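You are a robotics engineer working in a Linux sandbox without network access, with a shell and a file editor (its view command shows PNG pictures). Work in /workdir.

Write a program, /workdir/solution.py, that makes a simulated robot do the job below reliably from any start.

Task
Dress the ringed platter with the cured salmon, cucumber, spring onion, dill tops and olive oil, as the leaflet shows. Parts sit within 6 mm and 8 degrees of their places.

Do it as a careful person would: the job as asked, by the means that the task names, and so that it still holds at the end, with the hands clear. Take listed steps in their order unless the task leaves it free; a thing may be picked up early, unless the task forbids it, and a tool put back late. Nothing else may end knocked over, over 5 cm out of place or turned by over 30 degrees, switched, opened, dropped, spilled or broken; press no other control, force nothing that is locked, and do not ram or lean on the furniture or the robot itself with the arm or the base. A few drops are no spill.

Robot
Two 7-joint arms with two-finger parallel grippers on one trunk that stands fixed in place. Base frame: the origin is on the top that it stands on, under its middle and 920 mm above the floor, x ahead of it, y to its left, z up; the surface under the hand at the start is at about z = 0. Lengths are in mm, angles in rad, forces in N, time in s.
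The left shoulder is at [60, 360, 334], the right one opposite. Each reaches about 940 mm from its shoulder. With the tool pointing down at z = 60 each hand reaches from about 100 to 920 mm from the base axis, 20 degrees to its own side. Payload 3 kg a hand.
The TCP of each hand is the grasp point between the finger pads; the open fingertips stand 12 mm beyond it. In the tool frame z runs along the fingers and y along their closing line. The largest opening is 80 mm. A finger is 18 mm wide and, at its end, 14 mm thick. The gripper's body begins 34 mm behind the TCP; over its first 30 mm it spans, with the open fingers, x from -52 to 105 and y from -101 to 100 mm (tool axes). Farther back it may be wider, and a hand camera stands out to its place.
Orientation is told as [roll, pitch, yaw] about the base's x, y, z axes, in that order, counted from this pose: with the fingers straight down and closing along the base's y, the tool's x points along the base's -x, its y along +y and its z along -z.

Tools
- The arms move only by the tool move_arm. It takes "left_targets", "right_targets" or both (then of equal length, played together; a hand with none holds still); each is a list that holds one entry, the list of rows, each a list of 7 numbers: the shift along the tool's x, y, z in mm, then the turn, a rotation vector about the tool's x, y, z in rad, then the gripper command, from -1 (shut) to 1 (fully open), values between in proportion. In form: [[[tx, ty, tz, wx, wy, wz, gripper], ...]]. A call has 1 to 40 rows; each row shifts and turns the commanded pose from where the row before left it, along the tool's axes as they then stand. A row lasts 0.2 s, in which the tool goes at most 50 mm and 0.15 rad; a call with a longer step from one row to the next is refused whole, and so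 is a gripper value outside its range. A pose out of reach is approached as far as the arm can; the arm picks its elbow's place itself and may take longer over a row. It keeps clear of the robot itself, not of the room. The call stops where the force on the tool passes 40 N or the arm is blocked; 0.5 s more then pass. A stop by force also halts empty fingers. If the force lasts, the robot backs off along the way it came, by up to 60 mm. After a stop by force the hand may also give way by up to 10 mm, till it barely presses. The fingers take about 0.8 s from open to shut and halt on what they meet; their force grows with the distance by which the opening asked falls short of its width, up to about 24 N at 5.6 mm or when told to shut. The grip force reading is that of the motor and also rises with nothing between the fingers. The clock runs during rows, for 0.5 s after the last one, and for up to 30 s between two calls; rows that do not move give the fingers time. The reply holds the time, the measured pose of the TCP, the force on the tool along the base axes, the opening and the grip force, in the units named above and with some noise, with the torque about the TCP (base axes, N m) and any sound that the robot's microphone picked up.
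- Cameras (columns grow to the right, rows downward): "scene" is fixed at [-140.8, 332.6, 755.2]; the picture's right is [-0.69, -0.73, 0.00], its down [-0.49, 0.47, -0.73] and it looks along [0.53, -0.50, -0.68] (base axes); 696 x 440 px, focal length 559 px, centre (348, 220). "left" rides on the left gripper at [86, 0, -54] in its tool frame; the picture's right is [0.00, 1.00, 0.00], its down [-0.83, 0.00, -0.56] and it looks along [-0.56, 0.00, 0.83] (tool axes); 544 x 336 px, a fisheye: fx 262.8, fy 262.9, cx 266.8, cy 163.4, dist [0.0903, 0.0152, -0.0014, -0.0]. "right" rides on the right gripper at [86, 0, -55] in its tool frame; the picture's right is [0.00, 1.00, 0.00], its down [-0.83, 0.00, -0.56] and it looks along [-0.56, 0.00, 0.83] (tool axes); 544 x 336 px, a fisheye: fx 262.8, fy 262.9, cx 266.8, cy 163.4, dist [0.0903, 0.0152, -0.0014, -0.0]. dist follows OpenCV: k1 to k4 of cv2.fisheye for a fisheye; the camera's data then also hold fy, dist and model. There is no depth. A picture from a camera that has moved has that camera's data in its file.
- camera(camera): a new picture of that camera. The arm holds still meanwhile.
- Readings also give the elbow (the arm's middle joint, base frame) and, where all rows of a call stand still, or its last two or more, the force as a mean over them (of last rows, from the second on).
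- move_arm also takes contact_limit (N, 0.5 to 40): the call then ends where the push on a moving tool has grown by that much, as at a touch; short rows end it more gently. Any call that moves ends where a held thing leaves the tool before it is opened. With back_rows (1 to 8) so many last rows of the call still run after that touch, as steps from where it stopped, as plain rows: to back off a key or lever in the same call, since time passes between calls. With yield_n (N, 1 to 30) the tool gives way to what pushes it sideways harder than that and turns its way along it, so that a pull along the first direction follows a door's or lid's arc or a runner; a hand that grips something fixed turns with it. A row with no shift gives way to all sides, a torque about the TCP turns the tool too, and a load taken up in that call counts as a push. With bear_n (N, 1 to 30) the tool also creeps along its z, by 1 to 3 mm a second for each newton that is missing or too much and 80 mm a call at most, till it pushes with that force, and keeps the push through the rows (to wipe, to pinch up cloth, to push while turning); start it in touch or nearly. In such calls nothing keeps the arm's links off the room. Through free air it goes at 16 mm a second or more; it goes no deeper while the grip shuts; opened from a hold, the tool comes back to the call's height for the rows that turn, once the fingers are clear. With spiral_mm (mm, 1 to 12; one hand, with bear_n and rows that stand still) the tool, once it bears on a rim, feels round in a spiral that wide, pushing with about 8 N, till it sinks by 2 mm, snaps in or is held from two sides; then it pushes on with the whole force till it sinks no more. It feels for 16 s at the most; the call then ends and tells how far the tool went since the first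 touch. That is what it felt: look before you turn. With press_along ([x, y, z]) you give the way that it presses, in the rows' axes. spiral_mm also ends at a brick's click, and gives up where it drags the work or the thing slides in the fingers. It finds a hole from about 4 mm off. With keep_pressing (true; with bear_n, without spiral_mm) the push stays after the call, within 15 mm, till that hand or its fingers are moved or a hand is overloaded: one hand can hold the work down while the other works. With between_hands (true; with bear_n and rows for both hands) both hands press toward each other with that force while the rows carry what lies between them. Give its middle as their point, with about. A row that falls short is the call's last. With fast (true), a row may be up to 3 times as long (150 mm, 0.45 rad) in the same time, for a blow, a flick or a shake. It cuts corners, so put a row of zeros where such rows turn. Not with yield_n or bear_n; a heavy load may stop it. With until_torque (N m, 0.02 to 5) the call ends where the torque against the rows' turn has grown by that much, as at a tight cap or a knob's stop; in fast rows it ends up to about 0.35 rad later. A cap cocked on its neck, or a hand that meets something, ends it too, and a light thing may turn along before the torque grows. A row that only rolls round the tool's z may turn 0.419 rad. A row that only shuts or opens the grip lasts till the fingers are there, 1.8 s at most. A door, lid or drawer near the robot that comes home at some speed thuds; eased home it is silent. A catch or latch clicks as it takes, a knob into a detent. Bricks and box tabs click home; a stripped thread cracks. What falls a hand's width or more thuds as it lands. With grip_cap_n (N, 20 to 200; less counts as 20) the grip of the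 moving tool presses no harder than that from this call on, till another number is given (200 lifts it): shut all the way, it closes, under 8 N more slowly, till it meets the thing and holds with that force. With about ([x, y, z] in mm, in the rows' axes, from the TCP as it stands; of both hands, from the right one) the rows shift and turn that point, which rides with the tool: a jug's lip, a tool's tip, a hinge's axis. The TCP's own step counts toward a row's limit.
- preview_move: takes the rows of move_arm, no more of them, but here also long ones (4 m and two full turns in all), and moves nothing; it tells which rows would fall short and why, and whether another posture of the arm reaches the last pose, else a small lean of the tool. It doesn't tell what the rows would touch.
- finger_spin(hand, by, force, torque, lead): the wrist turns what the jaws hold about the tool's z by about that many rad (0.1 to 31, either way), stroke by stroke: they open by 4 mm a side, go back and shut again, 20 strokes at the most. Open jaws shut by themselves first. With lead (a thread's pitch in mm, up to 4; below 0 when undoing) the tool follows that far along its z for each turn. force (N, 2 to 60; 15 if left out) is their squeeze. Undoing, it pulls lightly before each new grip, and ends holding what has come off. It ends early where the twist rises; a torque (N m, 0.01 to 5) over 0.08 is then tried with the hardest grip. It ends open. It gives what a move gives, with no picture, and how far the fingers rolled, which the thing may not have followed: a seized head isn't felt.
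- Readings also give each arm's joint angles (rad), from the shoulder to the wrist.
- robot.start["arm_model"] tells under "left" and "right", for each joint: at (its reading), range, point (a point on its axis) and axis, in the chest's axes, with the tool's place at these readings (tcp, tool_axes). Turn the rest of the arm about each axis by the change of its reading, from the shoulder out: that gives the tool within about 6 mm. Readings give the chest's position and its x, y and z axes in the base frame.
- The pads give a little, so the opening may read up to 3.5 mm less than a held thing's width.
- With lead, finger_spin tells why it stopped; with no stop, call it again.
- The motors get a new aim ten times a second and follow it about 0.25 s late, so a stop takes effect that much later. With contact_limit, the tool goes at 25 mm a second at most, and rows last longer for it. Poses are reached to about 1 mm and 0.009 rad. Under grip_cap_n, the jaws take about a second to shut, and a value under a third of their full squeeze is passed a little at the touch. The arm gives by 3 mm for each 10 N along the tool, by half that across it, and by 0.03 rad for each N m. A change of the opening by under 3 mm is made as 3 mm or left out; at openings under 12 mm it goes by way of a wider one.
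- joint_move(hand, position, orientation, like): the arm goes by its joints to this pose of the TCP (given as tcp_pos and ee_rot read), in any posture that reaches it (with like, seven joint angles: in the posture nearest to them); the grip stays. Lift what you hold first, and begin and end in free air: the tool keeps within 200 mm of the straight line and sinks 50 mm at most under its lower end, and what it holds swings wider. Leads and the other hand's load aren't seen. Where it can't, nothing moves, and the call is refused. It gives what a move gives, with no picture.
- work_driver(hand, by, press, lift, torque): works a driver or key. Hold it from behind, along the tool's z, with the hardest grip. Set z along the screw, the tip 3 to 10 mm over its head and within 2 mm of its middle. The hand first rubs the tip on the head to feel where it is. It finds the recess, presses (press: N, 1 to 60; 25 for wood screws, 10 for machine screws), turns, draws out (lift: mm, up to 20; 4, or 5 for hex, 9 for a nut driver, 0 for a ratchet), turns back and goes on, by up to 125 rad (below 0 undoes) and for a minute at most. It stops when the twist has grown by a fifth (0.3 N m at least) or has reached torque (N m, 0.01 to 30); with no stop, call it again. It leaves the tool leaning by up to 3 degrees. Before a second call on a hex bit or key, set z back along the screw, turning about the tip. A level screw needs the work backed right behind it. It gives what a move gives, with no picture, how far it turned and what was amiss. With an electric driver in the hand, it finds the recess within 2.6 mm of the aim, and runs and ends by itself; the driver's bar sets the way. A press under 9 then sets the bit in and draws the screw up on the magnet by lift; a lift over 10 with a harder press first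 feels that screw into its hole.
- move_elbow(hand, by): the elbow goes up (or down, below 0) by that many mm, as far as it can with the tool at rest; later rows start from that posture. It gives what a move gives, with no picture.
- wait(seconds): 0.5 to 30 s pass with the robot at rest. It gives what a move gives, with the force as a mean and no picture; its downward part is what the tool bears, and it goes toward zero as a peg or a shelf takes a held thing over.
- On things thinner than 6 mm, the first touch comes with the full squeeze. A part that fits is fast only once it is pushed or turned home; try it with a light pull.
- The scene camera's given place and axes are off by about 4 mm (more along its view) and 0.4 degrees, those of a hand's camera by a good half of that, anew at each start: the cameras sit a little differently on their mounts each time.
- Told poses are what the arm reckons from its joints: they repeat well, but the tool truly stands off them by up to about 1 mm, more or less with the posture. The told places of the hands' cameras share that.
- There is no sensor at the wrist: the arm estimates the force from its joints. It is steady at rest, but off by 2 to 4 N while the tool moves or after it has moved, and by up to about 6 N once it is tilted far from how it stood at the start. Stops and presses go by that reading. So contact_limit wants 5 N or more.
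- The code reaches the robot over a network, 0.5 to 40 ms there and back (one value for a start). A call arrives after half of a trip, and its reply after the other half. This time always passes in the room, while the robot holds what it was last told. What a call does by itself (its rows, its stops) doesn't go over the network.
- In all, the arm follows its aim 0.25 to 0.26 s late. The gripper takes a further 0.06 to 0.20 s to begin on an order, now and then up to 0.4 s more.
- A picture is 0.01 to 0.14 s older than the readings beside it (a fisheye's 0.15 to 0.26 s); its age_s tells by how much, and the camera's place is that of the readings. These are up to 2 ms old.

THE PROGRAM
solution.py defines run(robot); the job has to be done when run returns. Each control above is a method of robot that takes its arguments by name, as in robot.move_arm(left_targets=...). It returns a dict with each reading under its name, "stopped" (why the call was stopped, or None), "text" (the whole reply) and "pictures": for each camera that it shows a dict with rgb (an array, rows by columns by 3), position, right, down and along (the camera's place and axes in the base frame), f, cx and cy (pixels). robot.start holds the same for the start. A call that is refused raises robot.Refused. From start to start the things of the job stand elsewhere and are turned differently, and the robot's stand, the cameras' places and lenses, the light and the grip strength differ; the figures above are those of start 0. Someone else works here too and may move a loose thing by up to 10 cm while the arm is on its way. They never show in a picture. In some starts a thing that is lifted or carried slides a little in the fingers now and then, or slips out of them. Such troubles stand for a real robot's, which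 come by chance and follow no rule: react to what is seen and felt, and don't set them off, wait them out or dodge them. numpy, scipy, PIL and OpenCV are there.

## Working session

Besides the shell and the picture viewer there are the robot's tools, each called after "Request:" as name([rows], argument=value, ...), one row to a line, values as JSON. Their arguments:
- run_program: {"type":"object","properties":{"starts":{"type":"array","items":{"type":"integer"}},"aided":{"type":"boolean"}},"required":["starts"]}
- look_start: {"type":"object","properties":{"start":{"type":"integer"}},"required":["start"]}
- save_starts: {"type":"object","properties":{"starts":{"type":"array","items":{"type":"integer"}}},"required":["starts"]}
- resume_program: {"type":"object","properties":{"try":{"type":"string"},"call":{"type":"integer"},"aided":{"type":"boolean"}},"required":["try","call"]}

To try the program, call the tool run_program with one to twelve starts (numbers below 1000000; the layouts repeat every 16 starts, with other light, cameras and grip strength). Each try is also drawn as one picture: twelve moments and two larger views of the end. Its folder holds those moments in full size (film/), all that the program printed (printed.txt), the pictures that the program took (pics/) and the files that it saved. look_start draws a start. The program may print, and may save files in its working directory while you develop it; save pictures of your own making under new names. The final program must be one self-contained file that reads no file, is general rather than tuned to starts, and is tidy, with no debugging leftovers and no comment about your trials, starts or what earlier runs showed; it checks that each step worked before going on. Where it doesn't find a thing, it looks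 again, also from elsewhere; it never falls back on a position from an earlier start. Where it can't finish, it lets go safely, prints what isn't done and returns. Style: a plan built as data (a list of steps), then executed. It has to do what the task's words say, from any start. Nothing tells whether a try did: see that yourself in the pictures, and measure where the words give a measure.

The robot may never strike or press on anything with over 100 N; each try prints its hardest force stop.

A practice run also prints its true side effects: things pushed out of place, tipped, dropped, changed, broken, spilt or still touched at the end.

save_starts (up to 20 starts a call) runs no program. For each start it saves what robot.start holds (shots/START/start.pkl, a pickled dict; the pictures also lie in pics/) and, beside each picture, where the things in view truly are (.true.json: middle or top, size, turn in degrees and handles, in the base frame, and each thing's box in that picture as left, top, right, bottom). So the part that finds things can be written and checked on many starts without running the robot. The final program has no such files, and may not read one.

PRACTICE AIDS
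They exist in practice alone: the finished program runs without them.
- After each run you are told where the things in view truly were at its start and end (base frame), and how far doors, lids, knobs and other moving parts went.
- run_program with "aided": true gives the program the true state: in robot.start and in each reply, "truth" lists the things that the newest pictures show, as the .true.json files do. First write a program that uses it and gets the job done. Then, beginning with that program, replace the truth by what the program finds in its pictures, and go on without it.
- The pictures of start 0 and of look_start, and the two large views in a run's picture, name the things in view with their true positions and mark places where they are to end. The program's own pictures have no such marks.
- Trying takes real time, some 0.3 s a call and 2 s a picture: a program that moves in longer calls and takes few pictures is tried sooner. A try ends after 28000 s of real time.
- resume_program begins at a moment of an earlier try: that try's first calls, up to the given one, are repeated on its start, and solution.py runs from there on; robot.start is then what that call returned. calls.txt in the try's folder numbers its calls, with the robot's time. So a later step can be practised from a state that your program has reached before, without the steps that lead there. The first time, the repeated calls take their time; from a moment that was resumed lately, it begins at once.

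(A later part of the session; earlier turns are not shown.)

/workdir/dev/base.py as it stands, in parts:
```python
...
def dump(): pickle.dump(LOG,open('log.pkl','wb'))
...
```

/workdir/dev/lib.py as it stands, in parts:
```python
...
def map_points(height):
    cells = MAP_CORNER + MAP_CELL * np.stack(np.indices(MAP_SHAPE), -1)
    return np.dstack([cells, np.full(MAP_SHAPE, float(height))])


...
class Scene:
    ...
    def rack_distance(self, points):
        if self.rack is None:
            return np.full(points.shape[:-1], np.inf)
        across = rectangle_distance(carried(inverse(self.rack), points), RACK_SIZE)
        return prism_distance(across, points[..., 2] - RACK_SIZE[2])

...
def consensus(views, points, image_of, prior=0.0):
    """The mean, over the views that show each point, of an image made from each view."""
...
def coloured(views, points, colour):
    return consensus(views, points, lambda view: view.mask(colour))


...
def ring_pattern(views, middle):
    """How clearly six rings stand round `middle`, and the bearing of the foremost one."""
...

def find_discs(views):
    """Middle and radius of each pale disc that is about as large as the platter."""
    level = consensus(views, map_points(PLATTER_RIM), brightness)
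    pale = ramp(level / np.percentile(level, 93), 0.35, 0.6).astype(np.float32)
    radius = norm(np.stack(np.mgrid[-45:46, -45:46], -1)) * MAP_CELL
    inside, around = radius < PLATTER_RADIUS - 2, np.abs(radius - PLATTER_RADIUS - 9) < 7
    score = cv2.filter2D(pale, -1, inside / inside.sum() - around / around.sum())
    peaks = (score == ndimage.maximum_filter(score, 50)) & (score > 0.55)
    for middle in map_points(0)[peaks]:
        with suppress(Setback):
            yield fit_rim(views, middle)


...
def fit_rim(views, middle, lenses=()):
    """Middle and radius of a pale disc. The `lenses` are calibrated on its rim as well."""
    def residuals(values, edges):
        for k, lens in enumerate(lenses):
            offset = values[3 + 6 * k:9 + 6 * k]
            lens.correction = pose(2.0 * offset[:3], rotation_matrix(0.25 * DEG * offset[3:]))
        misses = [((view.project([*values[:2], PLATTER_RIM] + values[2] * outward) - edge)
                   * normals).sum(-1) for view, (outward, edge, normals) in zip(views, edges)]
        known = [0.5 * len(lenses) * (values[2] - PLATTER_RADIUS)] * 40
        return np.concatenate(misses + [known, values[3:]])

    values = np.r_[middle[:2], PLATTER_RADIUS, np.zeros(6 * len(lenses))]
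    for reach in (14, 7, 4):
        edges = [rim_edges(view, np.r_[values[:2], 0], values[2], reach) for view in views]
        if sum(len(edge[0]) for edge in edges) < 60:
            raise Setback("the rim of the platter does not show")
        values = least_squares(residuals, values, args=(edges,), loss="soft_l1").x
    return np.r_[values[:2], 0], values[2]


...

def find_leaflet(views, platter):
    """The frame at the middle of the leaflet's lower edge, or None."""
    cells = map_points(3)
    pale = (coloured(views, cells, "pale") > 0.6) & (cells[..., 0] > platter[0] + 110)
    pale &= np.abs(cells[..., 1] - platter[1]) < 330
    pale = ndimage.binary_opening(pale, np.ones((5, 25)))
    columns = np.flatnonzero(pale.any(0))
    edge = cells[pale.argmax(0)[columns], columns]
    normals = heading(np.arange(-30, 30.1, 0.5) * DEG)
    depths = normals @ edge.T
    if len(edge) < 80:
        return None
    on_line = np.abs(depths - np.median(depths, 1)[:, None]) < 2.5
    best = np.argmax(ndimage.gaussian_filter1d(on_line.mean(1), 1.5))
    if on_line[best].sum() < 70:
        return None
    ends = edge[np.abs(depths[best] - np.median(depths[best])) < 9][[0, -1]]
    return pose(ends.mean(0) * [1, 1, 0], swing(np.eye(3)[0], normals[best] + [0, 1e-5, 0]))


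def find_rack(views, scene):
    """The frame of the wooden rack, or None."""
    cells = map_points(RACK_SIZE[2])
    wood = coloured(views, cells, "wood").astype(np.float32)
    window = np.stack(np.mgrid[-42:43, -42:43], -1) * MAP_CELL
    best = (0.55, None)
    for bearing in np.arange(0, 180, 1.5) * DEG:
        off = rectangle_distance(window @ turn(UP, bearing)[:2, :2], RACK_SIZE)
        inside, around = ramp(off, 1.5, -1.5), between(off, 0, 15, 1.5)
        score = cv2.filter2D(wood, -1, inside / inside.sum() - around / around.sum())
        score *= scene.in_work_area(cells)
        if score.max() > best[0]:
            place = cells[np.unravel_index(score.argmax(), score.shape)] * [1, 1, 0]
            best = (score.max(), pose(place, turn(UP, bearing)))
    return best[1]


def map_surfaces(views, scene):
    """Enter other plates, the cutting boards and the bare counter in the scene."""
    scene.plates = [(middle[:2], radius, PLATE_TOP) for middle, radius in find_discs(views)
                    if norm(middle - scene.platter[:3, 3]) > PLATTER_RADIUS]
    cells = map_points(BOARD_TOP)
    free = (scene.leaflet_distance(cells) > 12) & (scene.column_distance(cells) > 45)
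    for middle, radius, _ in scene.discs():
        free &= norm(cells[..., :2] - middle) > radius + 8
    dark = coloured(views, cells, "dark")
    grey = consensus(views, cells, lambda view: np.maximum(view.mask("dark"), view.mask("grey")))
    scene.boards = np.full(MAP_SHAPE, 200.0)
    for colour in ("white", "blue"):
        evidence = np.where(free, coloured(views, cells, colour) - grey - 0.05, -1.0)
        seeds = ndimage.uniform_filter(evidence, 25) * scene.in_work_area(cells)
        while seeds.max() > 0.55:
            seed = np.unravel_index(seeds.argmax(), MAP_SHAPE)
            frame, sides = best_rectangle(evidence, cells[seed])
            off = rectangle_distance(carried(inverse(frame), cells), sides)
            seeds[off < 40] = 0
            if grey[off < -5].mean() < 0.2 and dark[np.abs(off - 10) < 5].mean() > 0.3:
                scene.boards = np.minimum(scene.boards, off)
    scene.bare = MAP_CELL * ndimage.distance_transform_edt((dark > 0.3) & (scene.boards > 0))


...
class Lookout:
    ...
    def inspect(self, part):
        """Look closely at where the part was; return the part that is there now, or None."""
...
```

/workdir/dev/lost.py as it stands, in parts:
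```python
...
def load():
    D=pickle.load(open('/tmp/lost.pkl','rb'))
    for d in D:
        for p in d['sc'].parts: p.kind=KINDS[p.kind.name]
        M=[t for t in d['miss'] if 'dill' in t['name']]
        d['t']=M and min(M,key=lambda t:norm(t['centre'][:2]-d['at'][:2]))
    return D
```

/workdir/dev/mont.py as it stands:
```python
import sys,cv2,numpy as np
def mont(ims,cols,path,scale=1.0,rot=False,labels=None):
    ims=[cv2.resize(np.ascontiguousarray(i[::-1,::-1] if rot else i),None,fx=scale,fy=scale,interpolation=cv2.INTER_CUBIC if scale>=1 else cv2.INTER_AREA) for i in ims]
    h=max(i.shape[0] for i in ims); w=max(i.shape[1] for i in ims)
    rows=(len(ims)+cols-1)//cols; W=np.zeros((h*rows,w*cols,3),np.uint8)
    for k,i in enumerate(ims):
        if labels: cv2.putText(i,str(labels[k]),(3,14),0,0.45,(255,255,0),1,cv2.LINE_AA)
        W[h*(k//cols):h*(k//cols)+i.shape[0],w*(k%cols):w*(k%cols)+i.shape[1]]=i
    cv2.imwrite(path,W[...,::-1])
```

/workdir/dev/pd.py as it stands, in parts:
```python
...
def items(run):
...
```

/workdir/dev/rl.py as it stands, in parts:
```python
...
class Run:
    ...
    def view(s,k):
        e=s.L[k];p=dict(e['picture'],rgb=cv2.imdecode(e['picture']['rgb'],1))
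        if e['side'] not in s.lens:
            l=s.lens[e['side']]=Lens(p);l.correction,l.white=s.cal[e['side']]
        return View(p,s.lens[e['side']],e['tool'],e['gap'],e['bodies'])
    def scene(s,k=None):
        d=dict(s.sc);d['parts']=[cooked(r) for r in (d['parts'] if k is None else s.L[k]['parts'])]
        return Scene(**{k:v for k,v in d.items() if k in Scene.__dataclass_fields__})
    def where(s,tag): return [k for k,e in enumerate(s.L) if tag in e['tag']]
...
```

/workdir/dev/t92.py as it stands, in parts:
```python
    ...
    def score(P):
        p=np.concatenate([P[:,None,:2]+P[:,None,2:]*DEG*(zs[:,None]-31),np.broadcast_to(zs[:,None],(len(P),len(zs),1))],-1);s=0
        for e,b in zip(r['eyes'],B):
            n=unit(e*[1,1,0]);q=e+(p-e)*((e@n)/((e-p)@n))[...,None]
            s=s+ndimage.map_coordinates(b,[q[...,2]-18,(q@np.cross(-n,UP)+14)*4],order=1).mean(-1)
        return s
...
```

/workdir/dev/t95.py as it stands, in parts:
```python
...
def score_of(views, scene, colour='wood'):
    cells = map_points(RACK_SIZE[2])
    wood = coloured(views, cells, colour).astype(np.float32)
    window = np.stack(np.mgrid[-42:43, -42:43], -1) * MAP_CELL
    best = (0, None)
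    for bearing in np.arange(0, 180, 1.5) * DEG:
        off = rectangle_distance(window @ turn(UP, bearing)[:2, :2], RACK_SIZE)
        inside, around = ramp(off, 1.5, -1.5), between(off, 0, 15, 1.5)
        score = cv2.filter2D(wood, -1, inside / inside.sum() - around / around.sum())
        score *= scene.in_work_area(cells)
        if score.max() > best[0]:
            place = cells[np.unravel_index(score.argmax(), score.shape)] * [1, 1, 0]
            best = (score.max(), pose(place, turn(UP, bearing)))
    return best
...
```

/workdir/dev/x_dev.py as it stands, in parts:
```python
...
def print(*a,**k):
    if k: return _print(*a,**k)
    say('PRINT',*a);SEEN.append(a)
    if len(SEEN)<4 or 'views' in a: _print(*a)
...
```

View /workdir/v/a.png

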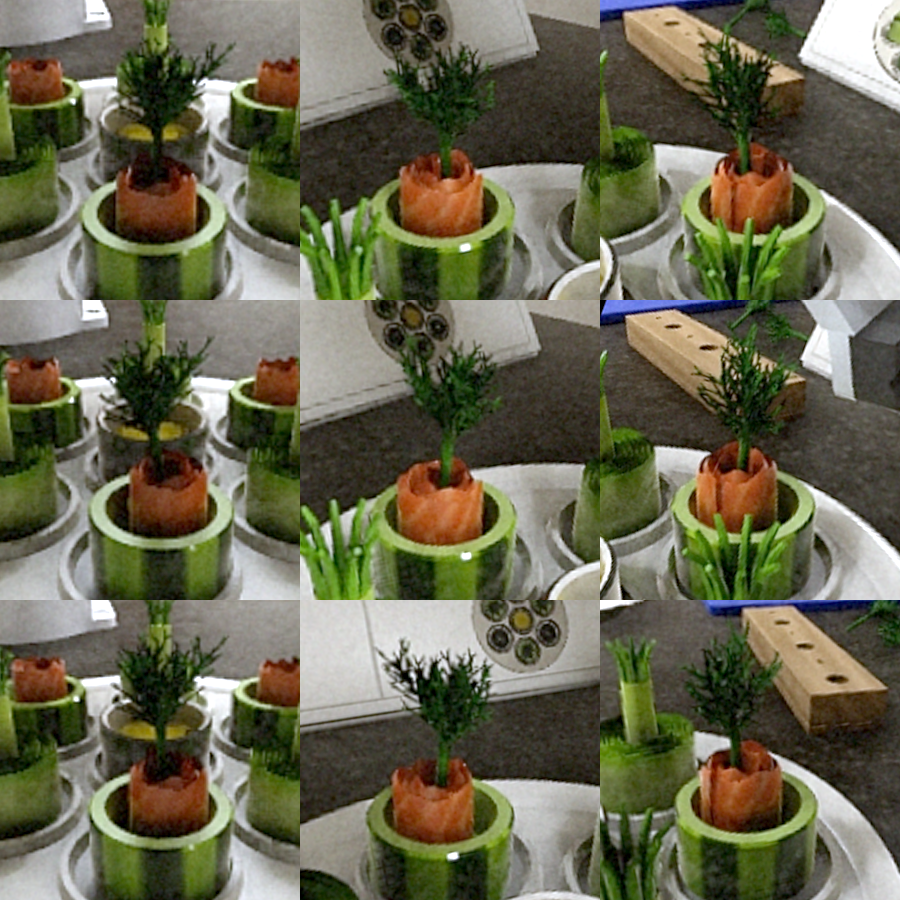

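```bash
cd /workdir/dev; sed -i "s#for d in sorted(glob.glob.*#for d in [f[:-8] for f in sorted(glob.glob('/workdir/runs/06[4679]_start*/log.pkl')+glob.glob('/workdir/runs/05[3-8]_start*/log.pkl'))]:#" t95.py; python3 t95.py; python3 - <<'E'
from rl import *
r=Run('067_start247');print(r.sc['rack'],r.sc['plates'])
K=[k for k in r.where('views_down') if k<30];vs=[r.view(k) for k in K];sc=r.scene(30);cells=map_points(22)
im=np.dstack([consensus(vs,cells,lambda v:v.rgb[...,c]*200/v.lens.white[c]) for c in range(3)]).clip(0,255).astype(np.uint8)
w=(coloured(vs,cells,'wood')*255).astype(np.uint8)
a=np.hstack([im,np.dstack([w]*3)])[::-1,::-1];b=np.hstack([r.view(184).rgb,r.view(185).rgb])
cv2.imwrite('../v/a.png',np.vstack([cv2.resize(a,(1088,309)),b])[...,::-1])
E
```

```text
0.55 067_start247 [501.  90.] [75.5 61.2 41.1] 1.23 0.67 [163.7 152.1 131.8]
0.55 064_start227 [495.  90.] [78.4 64.8 43.2] 1.21 0.67 [186.1 175.7 147.4]
0.55 053_start133 [495.  90.] [77.1 63.1 42.6] 1.22 0.68 [198.3 179.7 151.9]
0.56 /053_start98 [477. 159.] [83.7 68.2 46.5] 1.23 0.68 [143.9 147.7 132.9]
0.56 067_start255 [498.  90.] [79.2 63.1 40.4] 1.26 0.64 [152.8 144.5 119.6]
0.57 066_start242 [477. 159.] [83.1 66.6 44.3] 1.25 0.67 [132.2 125.7 108.1]
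0.58 058_start170 [507.  96.] [72.9 58.3 37.1] 1.25 0.64 [150.8 139.6 118. ]
0.58 067_start254 [495.  42.] [81.8 66.1 43.5] 1.24 0.66 [186.1 168.2 140.9]
0.58 055_start150 [510. -96.] [93.1 76.2 49.2] 1.22 0.65 [126.9 117.   98.9]
0.58 057_start154 [507.  96.] [83.4 67.8 46.4] 1.23 0.68 [175.2 162.5 140.2]
0.65 058_start171 [495.  -9.] [74.1 59.2 37.5] 1.25 0.63 [166.8 159.9 137.7]
0.66 067_start245 [495.  90.] [69.5 55.3 35.7] 1.26 0.64 [136.1 137.6 124. ]
0.67 058_start173 [495.  90.] [65.3 51.  30.9] 1.28 0.61 [153.  143.2 123.9]
84 [[120.9 122.2 124.6 126.5 127.8]
 [ 60.4  61.2  64.6  68.1  70. ]]
None [(array([300.2, 307.1]), np.float64(107.8473439375483), 28.0)]
```

View /workdir/v/a.png

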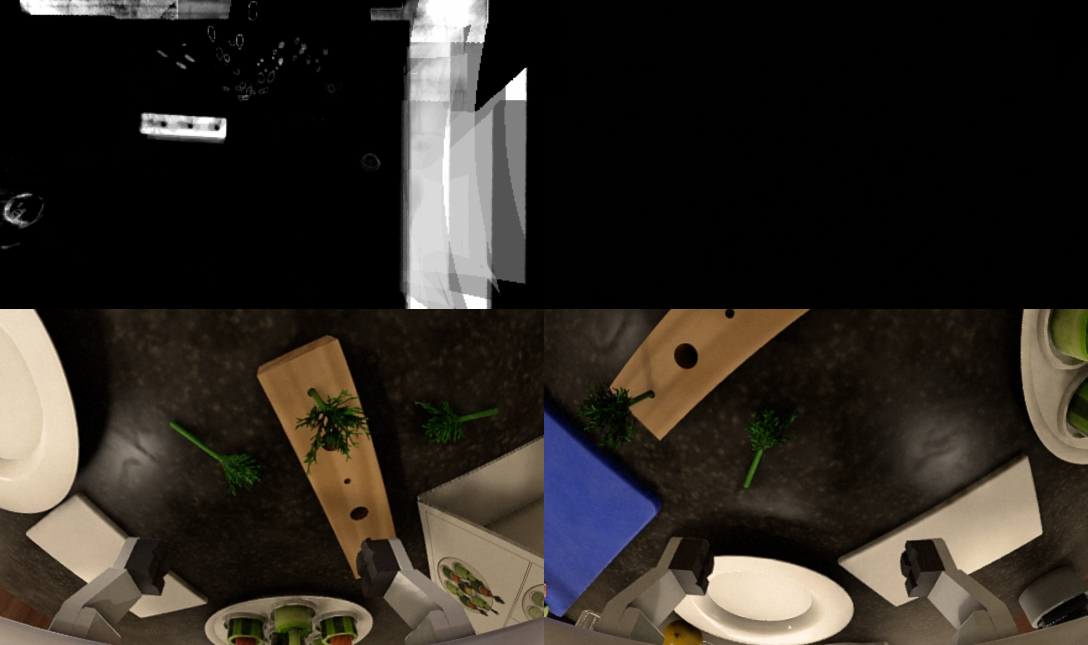

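```bash
cd /workdir/dev; sed -n 318,342p ../runs/067_start247/dev.txt | cut -c1-150; cat > t96.py <<'E'
from rl import *
import sys,inspect,lib,re
REC={}
def rec(k,v): REC.setdefault(k,[]).append((v,NAME));return v
lib.rec=rec
def patch(f,*pairs):
    s=inspect.getsource(getattr(lib,f))
    for a,b in pairs: assert a in s,a;s=s.replace(a,b)
    exec(s,vars(lib))
patch('find_discs',("    for middle in","    [rec('disc',s) for s in score[(score == ndimage.maximum_filter(score, 50)) & (score > 0.3)]]\n    for middle in"))
patch('find_leaflet',("len(edge) < 80","rec('edge',len(edge)) < 80"),("on_line[best].sum() <","rec('online',on_line[best].sum()) <"))
patch('find_rack',("        if score.max() >","        score*=scene.rack_distance(cells)>90\n        if score.max() >"),("0.55","0"),("return best[1]","return rec('rack2',best[0])"))
patch('map_surfaces',("seeds.max() > 0.55","rec('seed'+colour,seeds.max()) > 0.55"),("            if grey[off","            rec('board'+colour,(round(grey[off < -5].mean(),2),round(dark[np.abs(off - 10) < 5].mean(),2),*sorted(sides.round(-1))))\n            if grey[off"))
for d in [f[:-8] for f in sorted(glob.glob('/workdir/runs/06[4679]_start*/log.pkl')+glob.glob('/workdir/runs/05[3-8]_start*/log.pkl'))][int(sys.argv[1])::2]:
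    NAME=d[-12:];r=Run(d.split('/')[-1]);K=[k for k in r.where('views_down') if k<30];vs=[r.view(k) for k in K];sc=r.scene(0);C=r.where('calibrate')
    sv=[v for k,v in zip(K,vs) if k<C[0]]
    list(lib.find_discs(sv));lib.find_leaflet(sv,sc.platter[:3,3]);rec('clear',ring_pattern([r.view(k) for k in C],sc.platter[:3,3])[0])
    if sc.rack is not None: lib.find_rack(vs,sc)
    n=len(REC['disc']);lib.map_surfaces(vs,sc);REC.setdefault('disc2',[]).extend(REC['disc'][n:]);del REC['disc'][n:];rec('plates',len(sc.plates))
pickle.dump(REC,open(f'/tmp/rec{sys.argv[1]}.pkl','wb'))
E
export OMP_NUM_THREADS=1; python3 t96.py 0 & python3 t96.py 1; wait; cat > t97.py <<'E'
import pickle,numpy as np,collections
np.set_printoptions(precision=2,suppress=True,linewidth=220)
A,B=[pickle.load(open(f'/tmp/rec{k}.pkl','rb')) for k in (0,1)]
for k in A:
    V=[v for v,_ in A[k]+B[k]]
    if 'board' in k:
        V=np.array(V);G=collections.defaultdict(list)
        for v in V: G[tuple((v[2:]/30).round()*30)].append(v[:2])
        print(k,[(np.array(g),len(x),np.min(x,0),np.max(x,0)) for g,x in G.items()].__repr__().replace('array',''))
    else:
        h,e=np.histogram(V,14);print(k,'%.2f..%.2f'%(min(V),max(V)),h)
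E
python3 t97.py
```

```text
  1814 v280   setback in take the fingers met something on their way to the dill top
  1814 v280 PRINT the dill top on ring 5: the fingers met something on their way to the dill top
  1814 v280 == the dill top on ring 5
  1824 v283  fit measure_seated moved [ 0.2 -0.4 -0. ] 0 deg a0.61 roll [ 318.6 -180.4   33.4] t0 | err [-1.4 -1.4  0.4] T0 [ 0.2 -0.4  0.9] [1.6 1.5 
  1842 v286 inspect  top [434.1 159.    9.5] t77 | err [0.1 1.  3.5] T78 n 15
  1842 v286 plan left StopoverFalse cost 6.5 lean -0 axis -74 h 58 off 2 w 34.8
  1853 v287  fit grip moved [-0.4 -0.1 -0. ] 0 deg a0.98  top [433.7 158.9   9.5] t77 | err [-0.3  0.9  3.5] T78
  1857 v287   STOP move_arm row 4 (left hand): the force on the tool passed its limit at 50 
  1858 v287   STOP move_arm row 2 (left hand): the force on the tool changed by as much as w
  1858 v287 move short [ 1.8 -0.2 22. ] F 0.0
  1859 v287   STOP move_arm row 1 (left hand): the force on the tool changed by as much as w
  1862 v287 move short [ 0.  -0.4 -0.7] F 0.0
  1862 v287   setback in take the fingers met something on their way to the dill top
  1862 v287 PRINT the dill top on ring 5: the fingers met something on their way to the dill top
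  1862 v287 == the dill top on ring 5
  1875 v290  fit measure_seated moved [-0.3 -0.2 -0. ] 0 deg a0.52 roll [ 318.2 -180.6   33.4] t0 | err [-1.8 -1.6  0.4] T0 [ 0.2 -0.4  0.9] [1.6 1.5 
  1892 v293 inspect  top [434.3 158.9   9.8] t77 | err [0.3 0.9 3.8] T78 n 15
  1892 v293 plan left StopoverFalse cost 6.5 lean 0 axis 74 h 58 off 2 w 34.8
  1900 v294  fit grip moved [ 0.7 -1.1 -0. ] 0 deg a0.88  top [435.  157.7   9.8] t77 | err [ 1.  -0.3  3.8] T78
  1904 v294   STOP move_arm row 4 (left hand): the force on the tool passed its limit at 78 
  1905 v294   STOP move_arm row 2 (left hand): the force on the tool passed its limit at 40 
  1905 v294 move short [ 2.   0.6 22. ] F 0.0
  1908 v294 move short [-0.1  0.2  1.3] F 0.1
  1908 v294   setback in take the fingers met something on their way to the dill top
  1908 v294 PRINT the dill top on ring 5: the fingers met something on their way to the dill top
disc 0.30..1.00 [ 58  95 153  58  46   4   0   0   0   0   0   4  85  82]
edge 156.00..198.00 [ 3  1  0  4  3  1  2  8  6 13 25  2  5 11]
online 86.00..144.00 [ 1  0  0  0  2  1  0  1  4  2  6  5 22 40]
clear 0.07..0.10 [ 1  0  0  0  0  0  0  0  0  1  2  4 27 49]
rack2 0.21..0.37 [ 4  4  2  0 15 25  8  5  7  4  4  2  1  1]
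seedwhite -0.00..0.95 [25 22 17  7  8  1  2  2  0  0  0  1 22 61]
boardwhite [(([120., 180.]), 78, ([0.01, 0.48]), ([0.09, 0.78])), (([120., 150.]), 6, ([0.02, 0.42]), ([0.02, 0.49]))]
seedblue -0.00..0.95 [ 65   9   5   4   1   0   0   0   0   0   0   0   0 168]
boardblue [(([150., 210.]), 80, ([0.  , 0.82]), ([0.1 , 0.99])), (([300., 330.]), 48, ([0.  , 0.44]), ([0. , 0.8])), (([300., 300.]), 36, ([0.  , 0.45]), ([0. , 0.7])), (([150., 180.]), 4, ([0.05, 0.84]), ([0.07, 0.88]))]
disc2 0.30..1.00 [269 135  33   5   0   0   0   0   0   0   0   0  82  86]
plates 1.00..1.00 [ 0  0  0  0  0  0  0 84  0  0  0  0  0  0]
```

```bash
cd /workdir/dev; ls src; wc -l src/*.py; grep -n "best = (0.55" src/*.py; python3 s5.py 067 2>&1 | head -80
```

```text
00_head.py
10_geom.py
20_chain.py
30_scene.py
40_view.py
50_counter.py
52_fit.py
54_detect.py
60_arm.py
70_grasp.py
80_lookout.py
85_cook.py
    24 src/00_head.py
   109 src/10_geom.py
   150 src/20_chain.py
   213 src/30_scene.py
   143 src/40_view.py
   171 src/50_counter.py
   153 src/52_fit.py
   298 src/54_detect.py
   375 src/60_arm.py
   286 src/70_grasp.py
   202 src/80_lookout.py
   435 src/85_cook.py
  2559 total
src/50_counter.py:138:    best = (0.55, None)
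067_start244 
  #1 v193:o-0,-77 29/2 v197:S42,-36 30/4 =>T1 m0.0 
  #3 v213:o0,76 27/4 v217:S48,-30 30/2 <it sat too loosely in the fing> v226:S41,-36 30/4 =>T3 m0.0 
  #5 v242:o32,-43 26/5 v246:S36,-42 30/4 =>T2 m0.0
067_start245 
  #1 v165:S30,-48 30/4 =>T3 m0.0 
  #3 v181:S36,-42 31/3 =>T1 m0.0 
  #5 v197:S36,-42 30/5 =>T2 m0.0
067_start246 
  #1 v178:o24,97 26/7 v182:S36,-42 30/3 =>T2 m0.0 
  #3 v198:o0,77 28/6 v202:S36,-42 30/2 =>T6 m9.1 v212:o-18,-12 29/6 =>T5 m0.0 
  #5 v222:S24,-54 30/6 =>T2 m0.0
067_start247 
  #1 v186:S35,-42 <met some> v193:S36,-42 30/4 =>T2 m0.0 
  #3 v209:S41,-36 <met some> v216:o0,77 <met some> v223:o-0,-77 <met some> v230:o0,75 <met some> v237:S48,-30 <met some> v244:o-0,-77 <met some> v251:o-0,-75 <met some> v258:o0,77 <met some> v265:o0,74 <met some> 
  #5 v272:S29,-48 <met some> v279:o-0,-76 <met some> v286:o-0,-74 <met some> v293:o0,74 <met some> v300:o0,75 28/2 v304:S42,-36 30/7 =>T1 m0.0 <the dill top on ring 3>
067_start248 
  #1 v164:o0,75 32/3 v168:S36,-42 31/3 =>T4 m0.0 
  #3 v184:o-0,-76 32/3 v188:S48,-30 30/6 =>T1 m0.0 
  #5 v204:S35,-42 30/6 =>T3 m0.0
067_start249 
  #1 v181:o8,-103 25/5 v185:S36,-42 25/4 <slipped> =>s T0 dir 142 spin [] v208:o27,-66 4/2 v212:S24,-54 30/3 =>T6 m9.1 v222:o-4,6 29/5 =>T5 m9.1 v226:o-6,-12 29/2 =>T6 m9.1 v230:o-8,-6 29/3 =>T8 m0.0 
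  #3 v240:S35,-42 30/2 =>T8 m0.0 
  #5 v256:S29,-48 30/2 <slipped> <slipped> =>s T0 dir 110 spin [] v273:o-16,118 24/3 v277:S38,-42 28/2 =>T8 m9.1 v287:o15,6 27/5 =>T9 m9.1 v291:o20,18 27/3 =>T7 m9.1 v295:o15,6 27/2 =>T8 m0.0
067_start250 
  #1 v164:o0,78 30/5 v168:S41,-36 30/6 =>T3 m0.0 
  #3 v184:S35,-42 30/3 =>T1 m0.0 
  #5 v200:o-16,-92 32/3 v204:S29,-48 30/3 =>T3 m0.0
067_start251 
  #1 v178:o-0,-73 27/3 v182:S23,-54 30/2 =>T2 m0.0 
  #3 v198:o0,77 32/3 v202:S41,-36 30/2 =>s T0 dir 180 spin []! v226:o2,-102 4/3 v230:S43,-36 24/5 <shifted> <slipped> =>s T0 dir 146 spin [] v258:S44,-36 <met some> v265:S36,-42 30/6 =>s T0 dir -164 spin []! v289:o0,75 28/3 v293:S41,-36 27/3 =>s T0 dir 170 spin []! v317:o0,74 20/5 v321:S41,-36 27/3 =>T9 m9.1 v331:o-3,6 28/3 =>T1 m9.1 v335:o9,6 26/6 =>T6 m0.0 
  #5 v345:S43,-36 26/4 <slipped> =>s T0 dir 90 spin [] v372:S24,-54 30/3 =>T3 m0.0
067_start252 
  #1 v164:o-8,-83 26/2 v168:S36,-42 30/2 =>T2 m0.0 
  #3 v184:S35,-42 30/4 =>T2 m0.0 
  #5 v200:S36,-42 30/3 =>T4 m0.0
067_start253 
  #1 v177:o35,106 26/3 v181:S36,-42 30/2 =>T2 m0.0 
  #3 v197:S42,-36 30/2 =>T4 m0.0 
  #5 v213:S30,-48 30/4 =>T2 m0.0
067_start254 
  #1 v204:o13,90 3/3 v208:S35,-42 30/3 =>T2 m0.0 
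  #3 v224:S35,-42 30/6 =>T1 m0.0 
  #5 v240:o-16,-92 32/3 v244:S23,-54 29/7 =>T4 m0.0
067_start255 
  #1 v166:S24,-54 30/2 =>T3 m0.0 
  #3 v182:o-0,-78 30/5 v186:S42,-36 30/3 =>T2 m0.0 
  #5 v202:o-16,-88 26/4 v206:S30,-48 30/3 =>T3 m0.0
```

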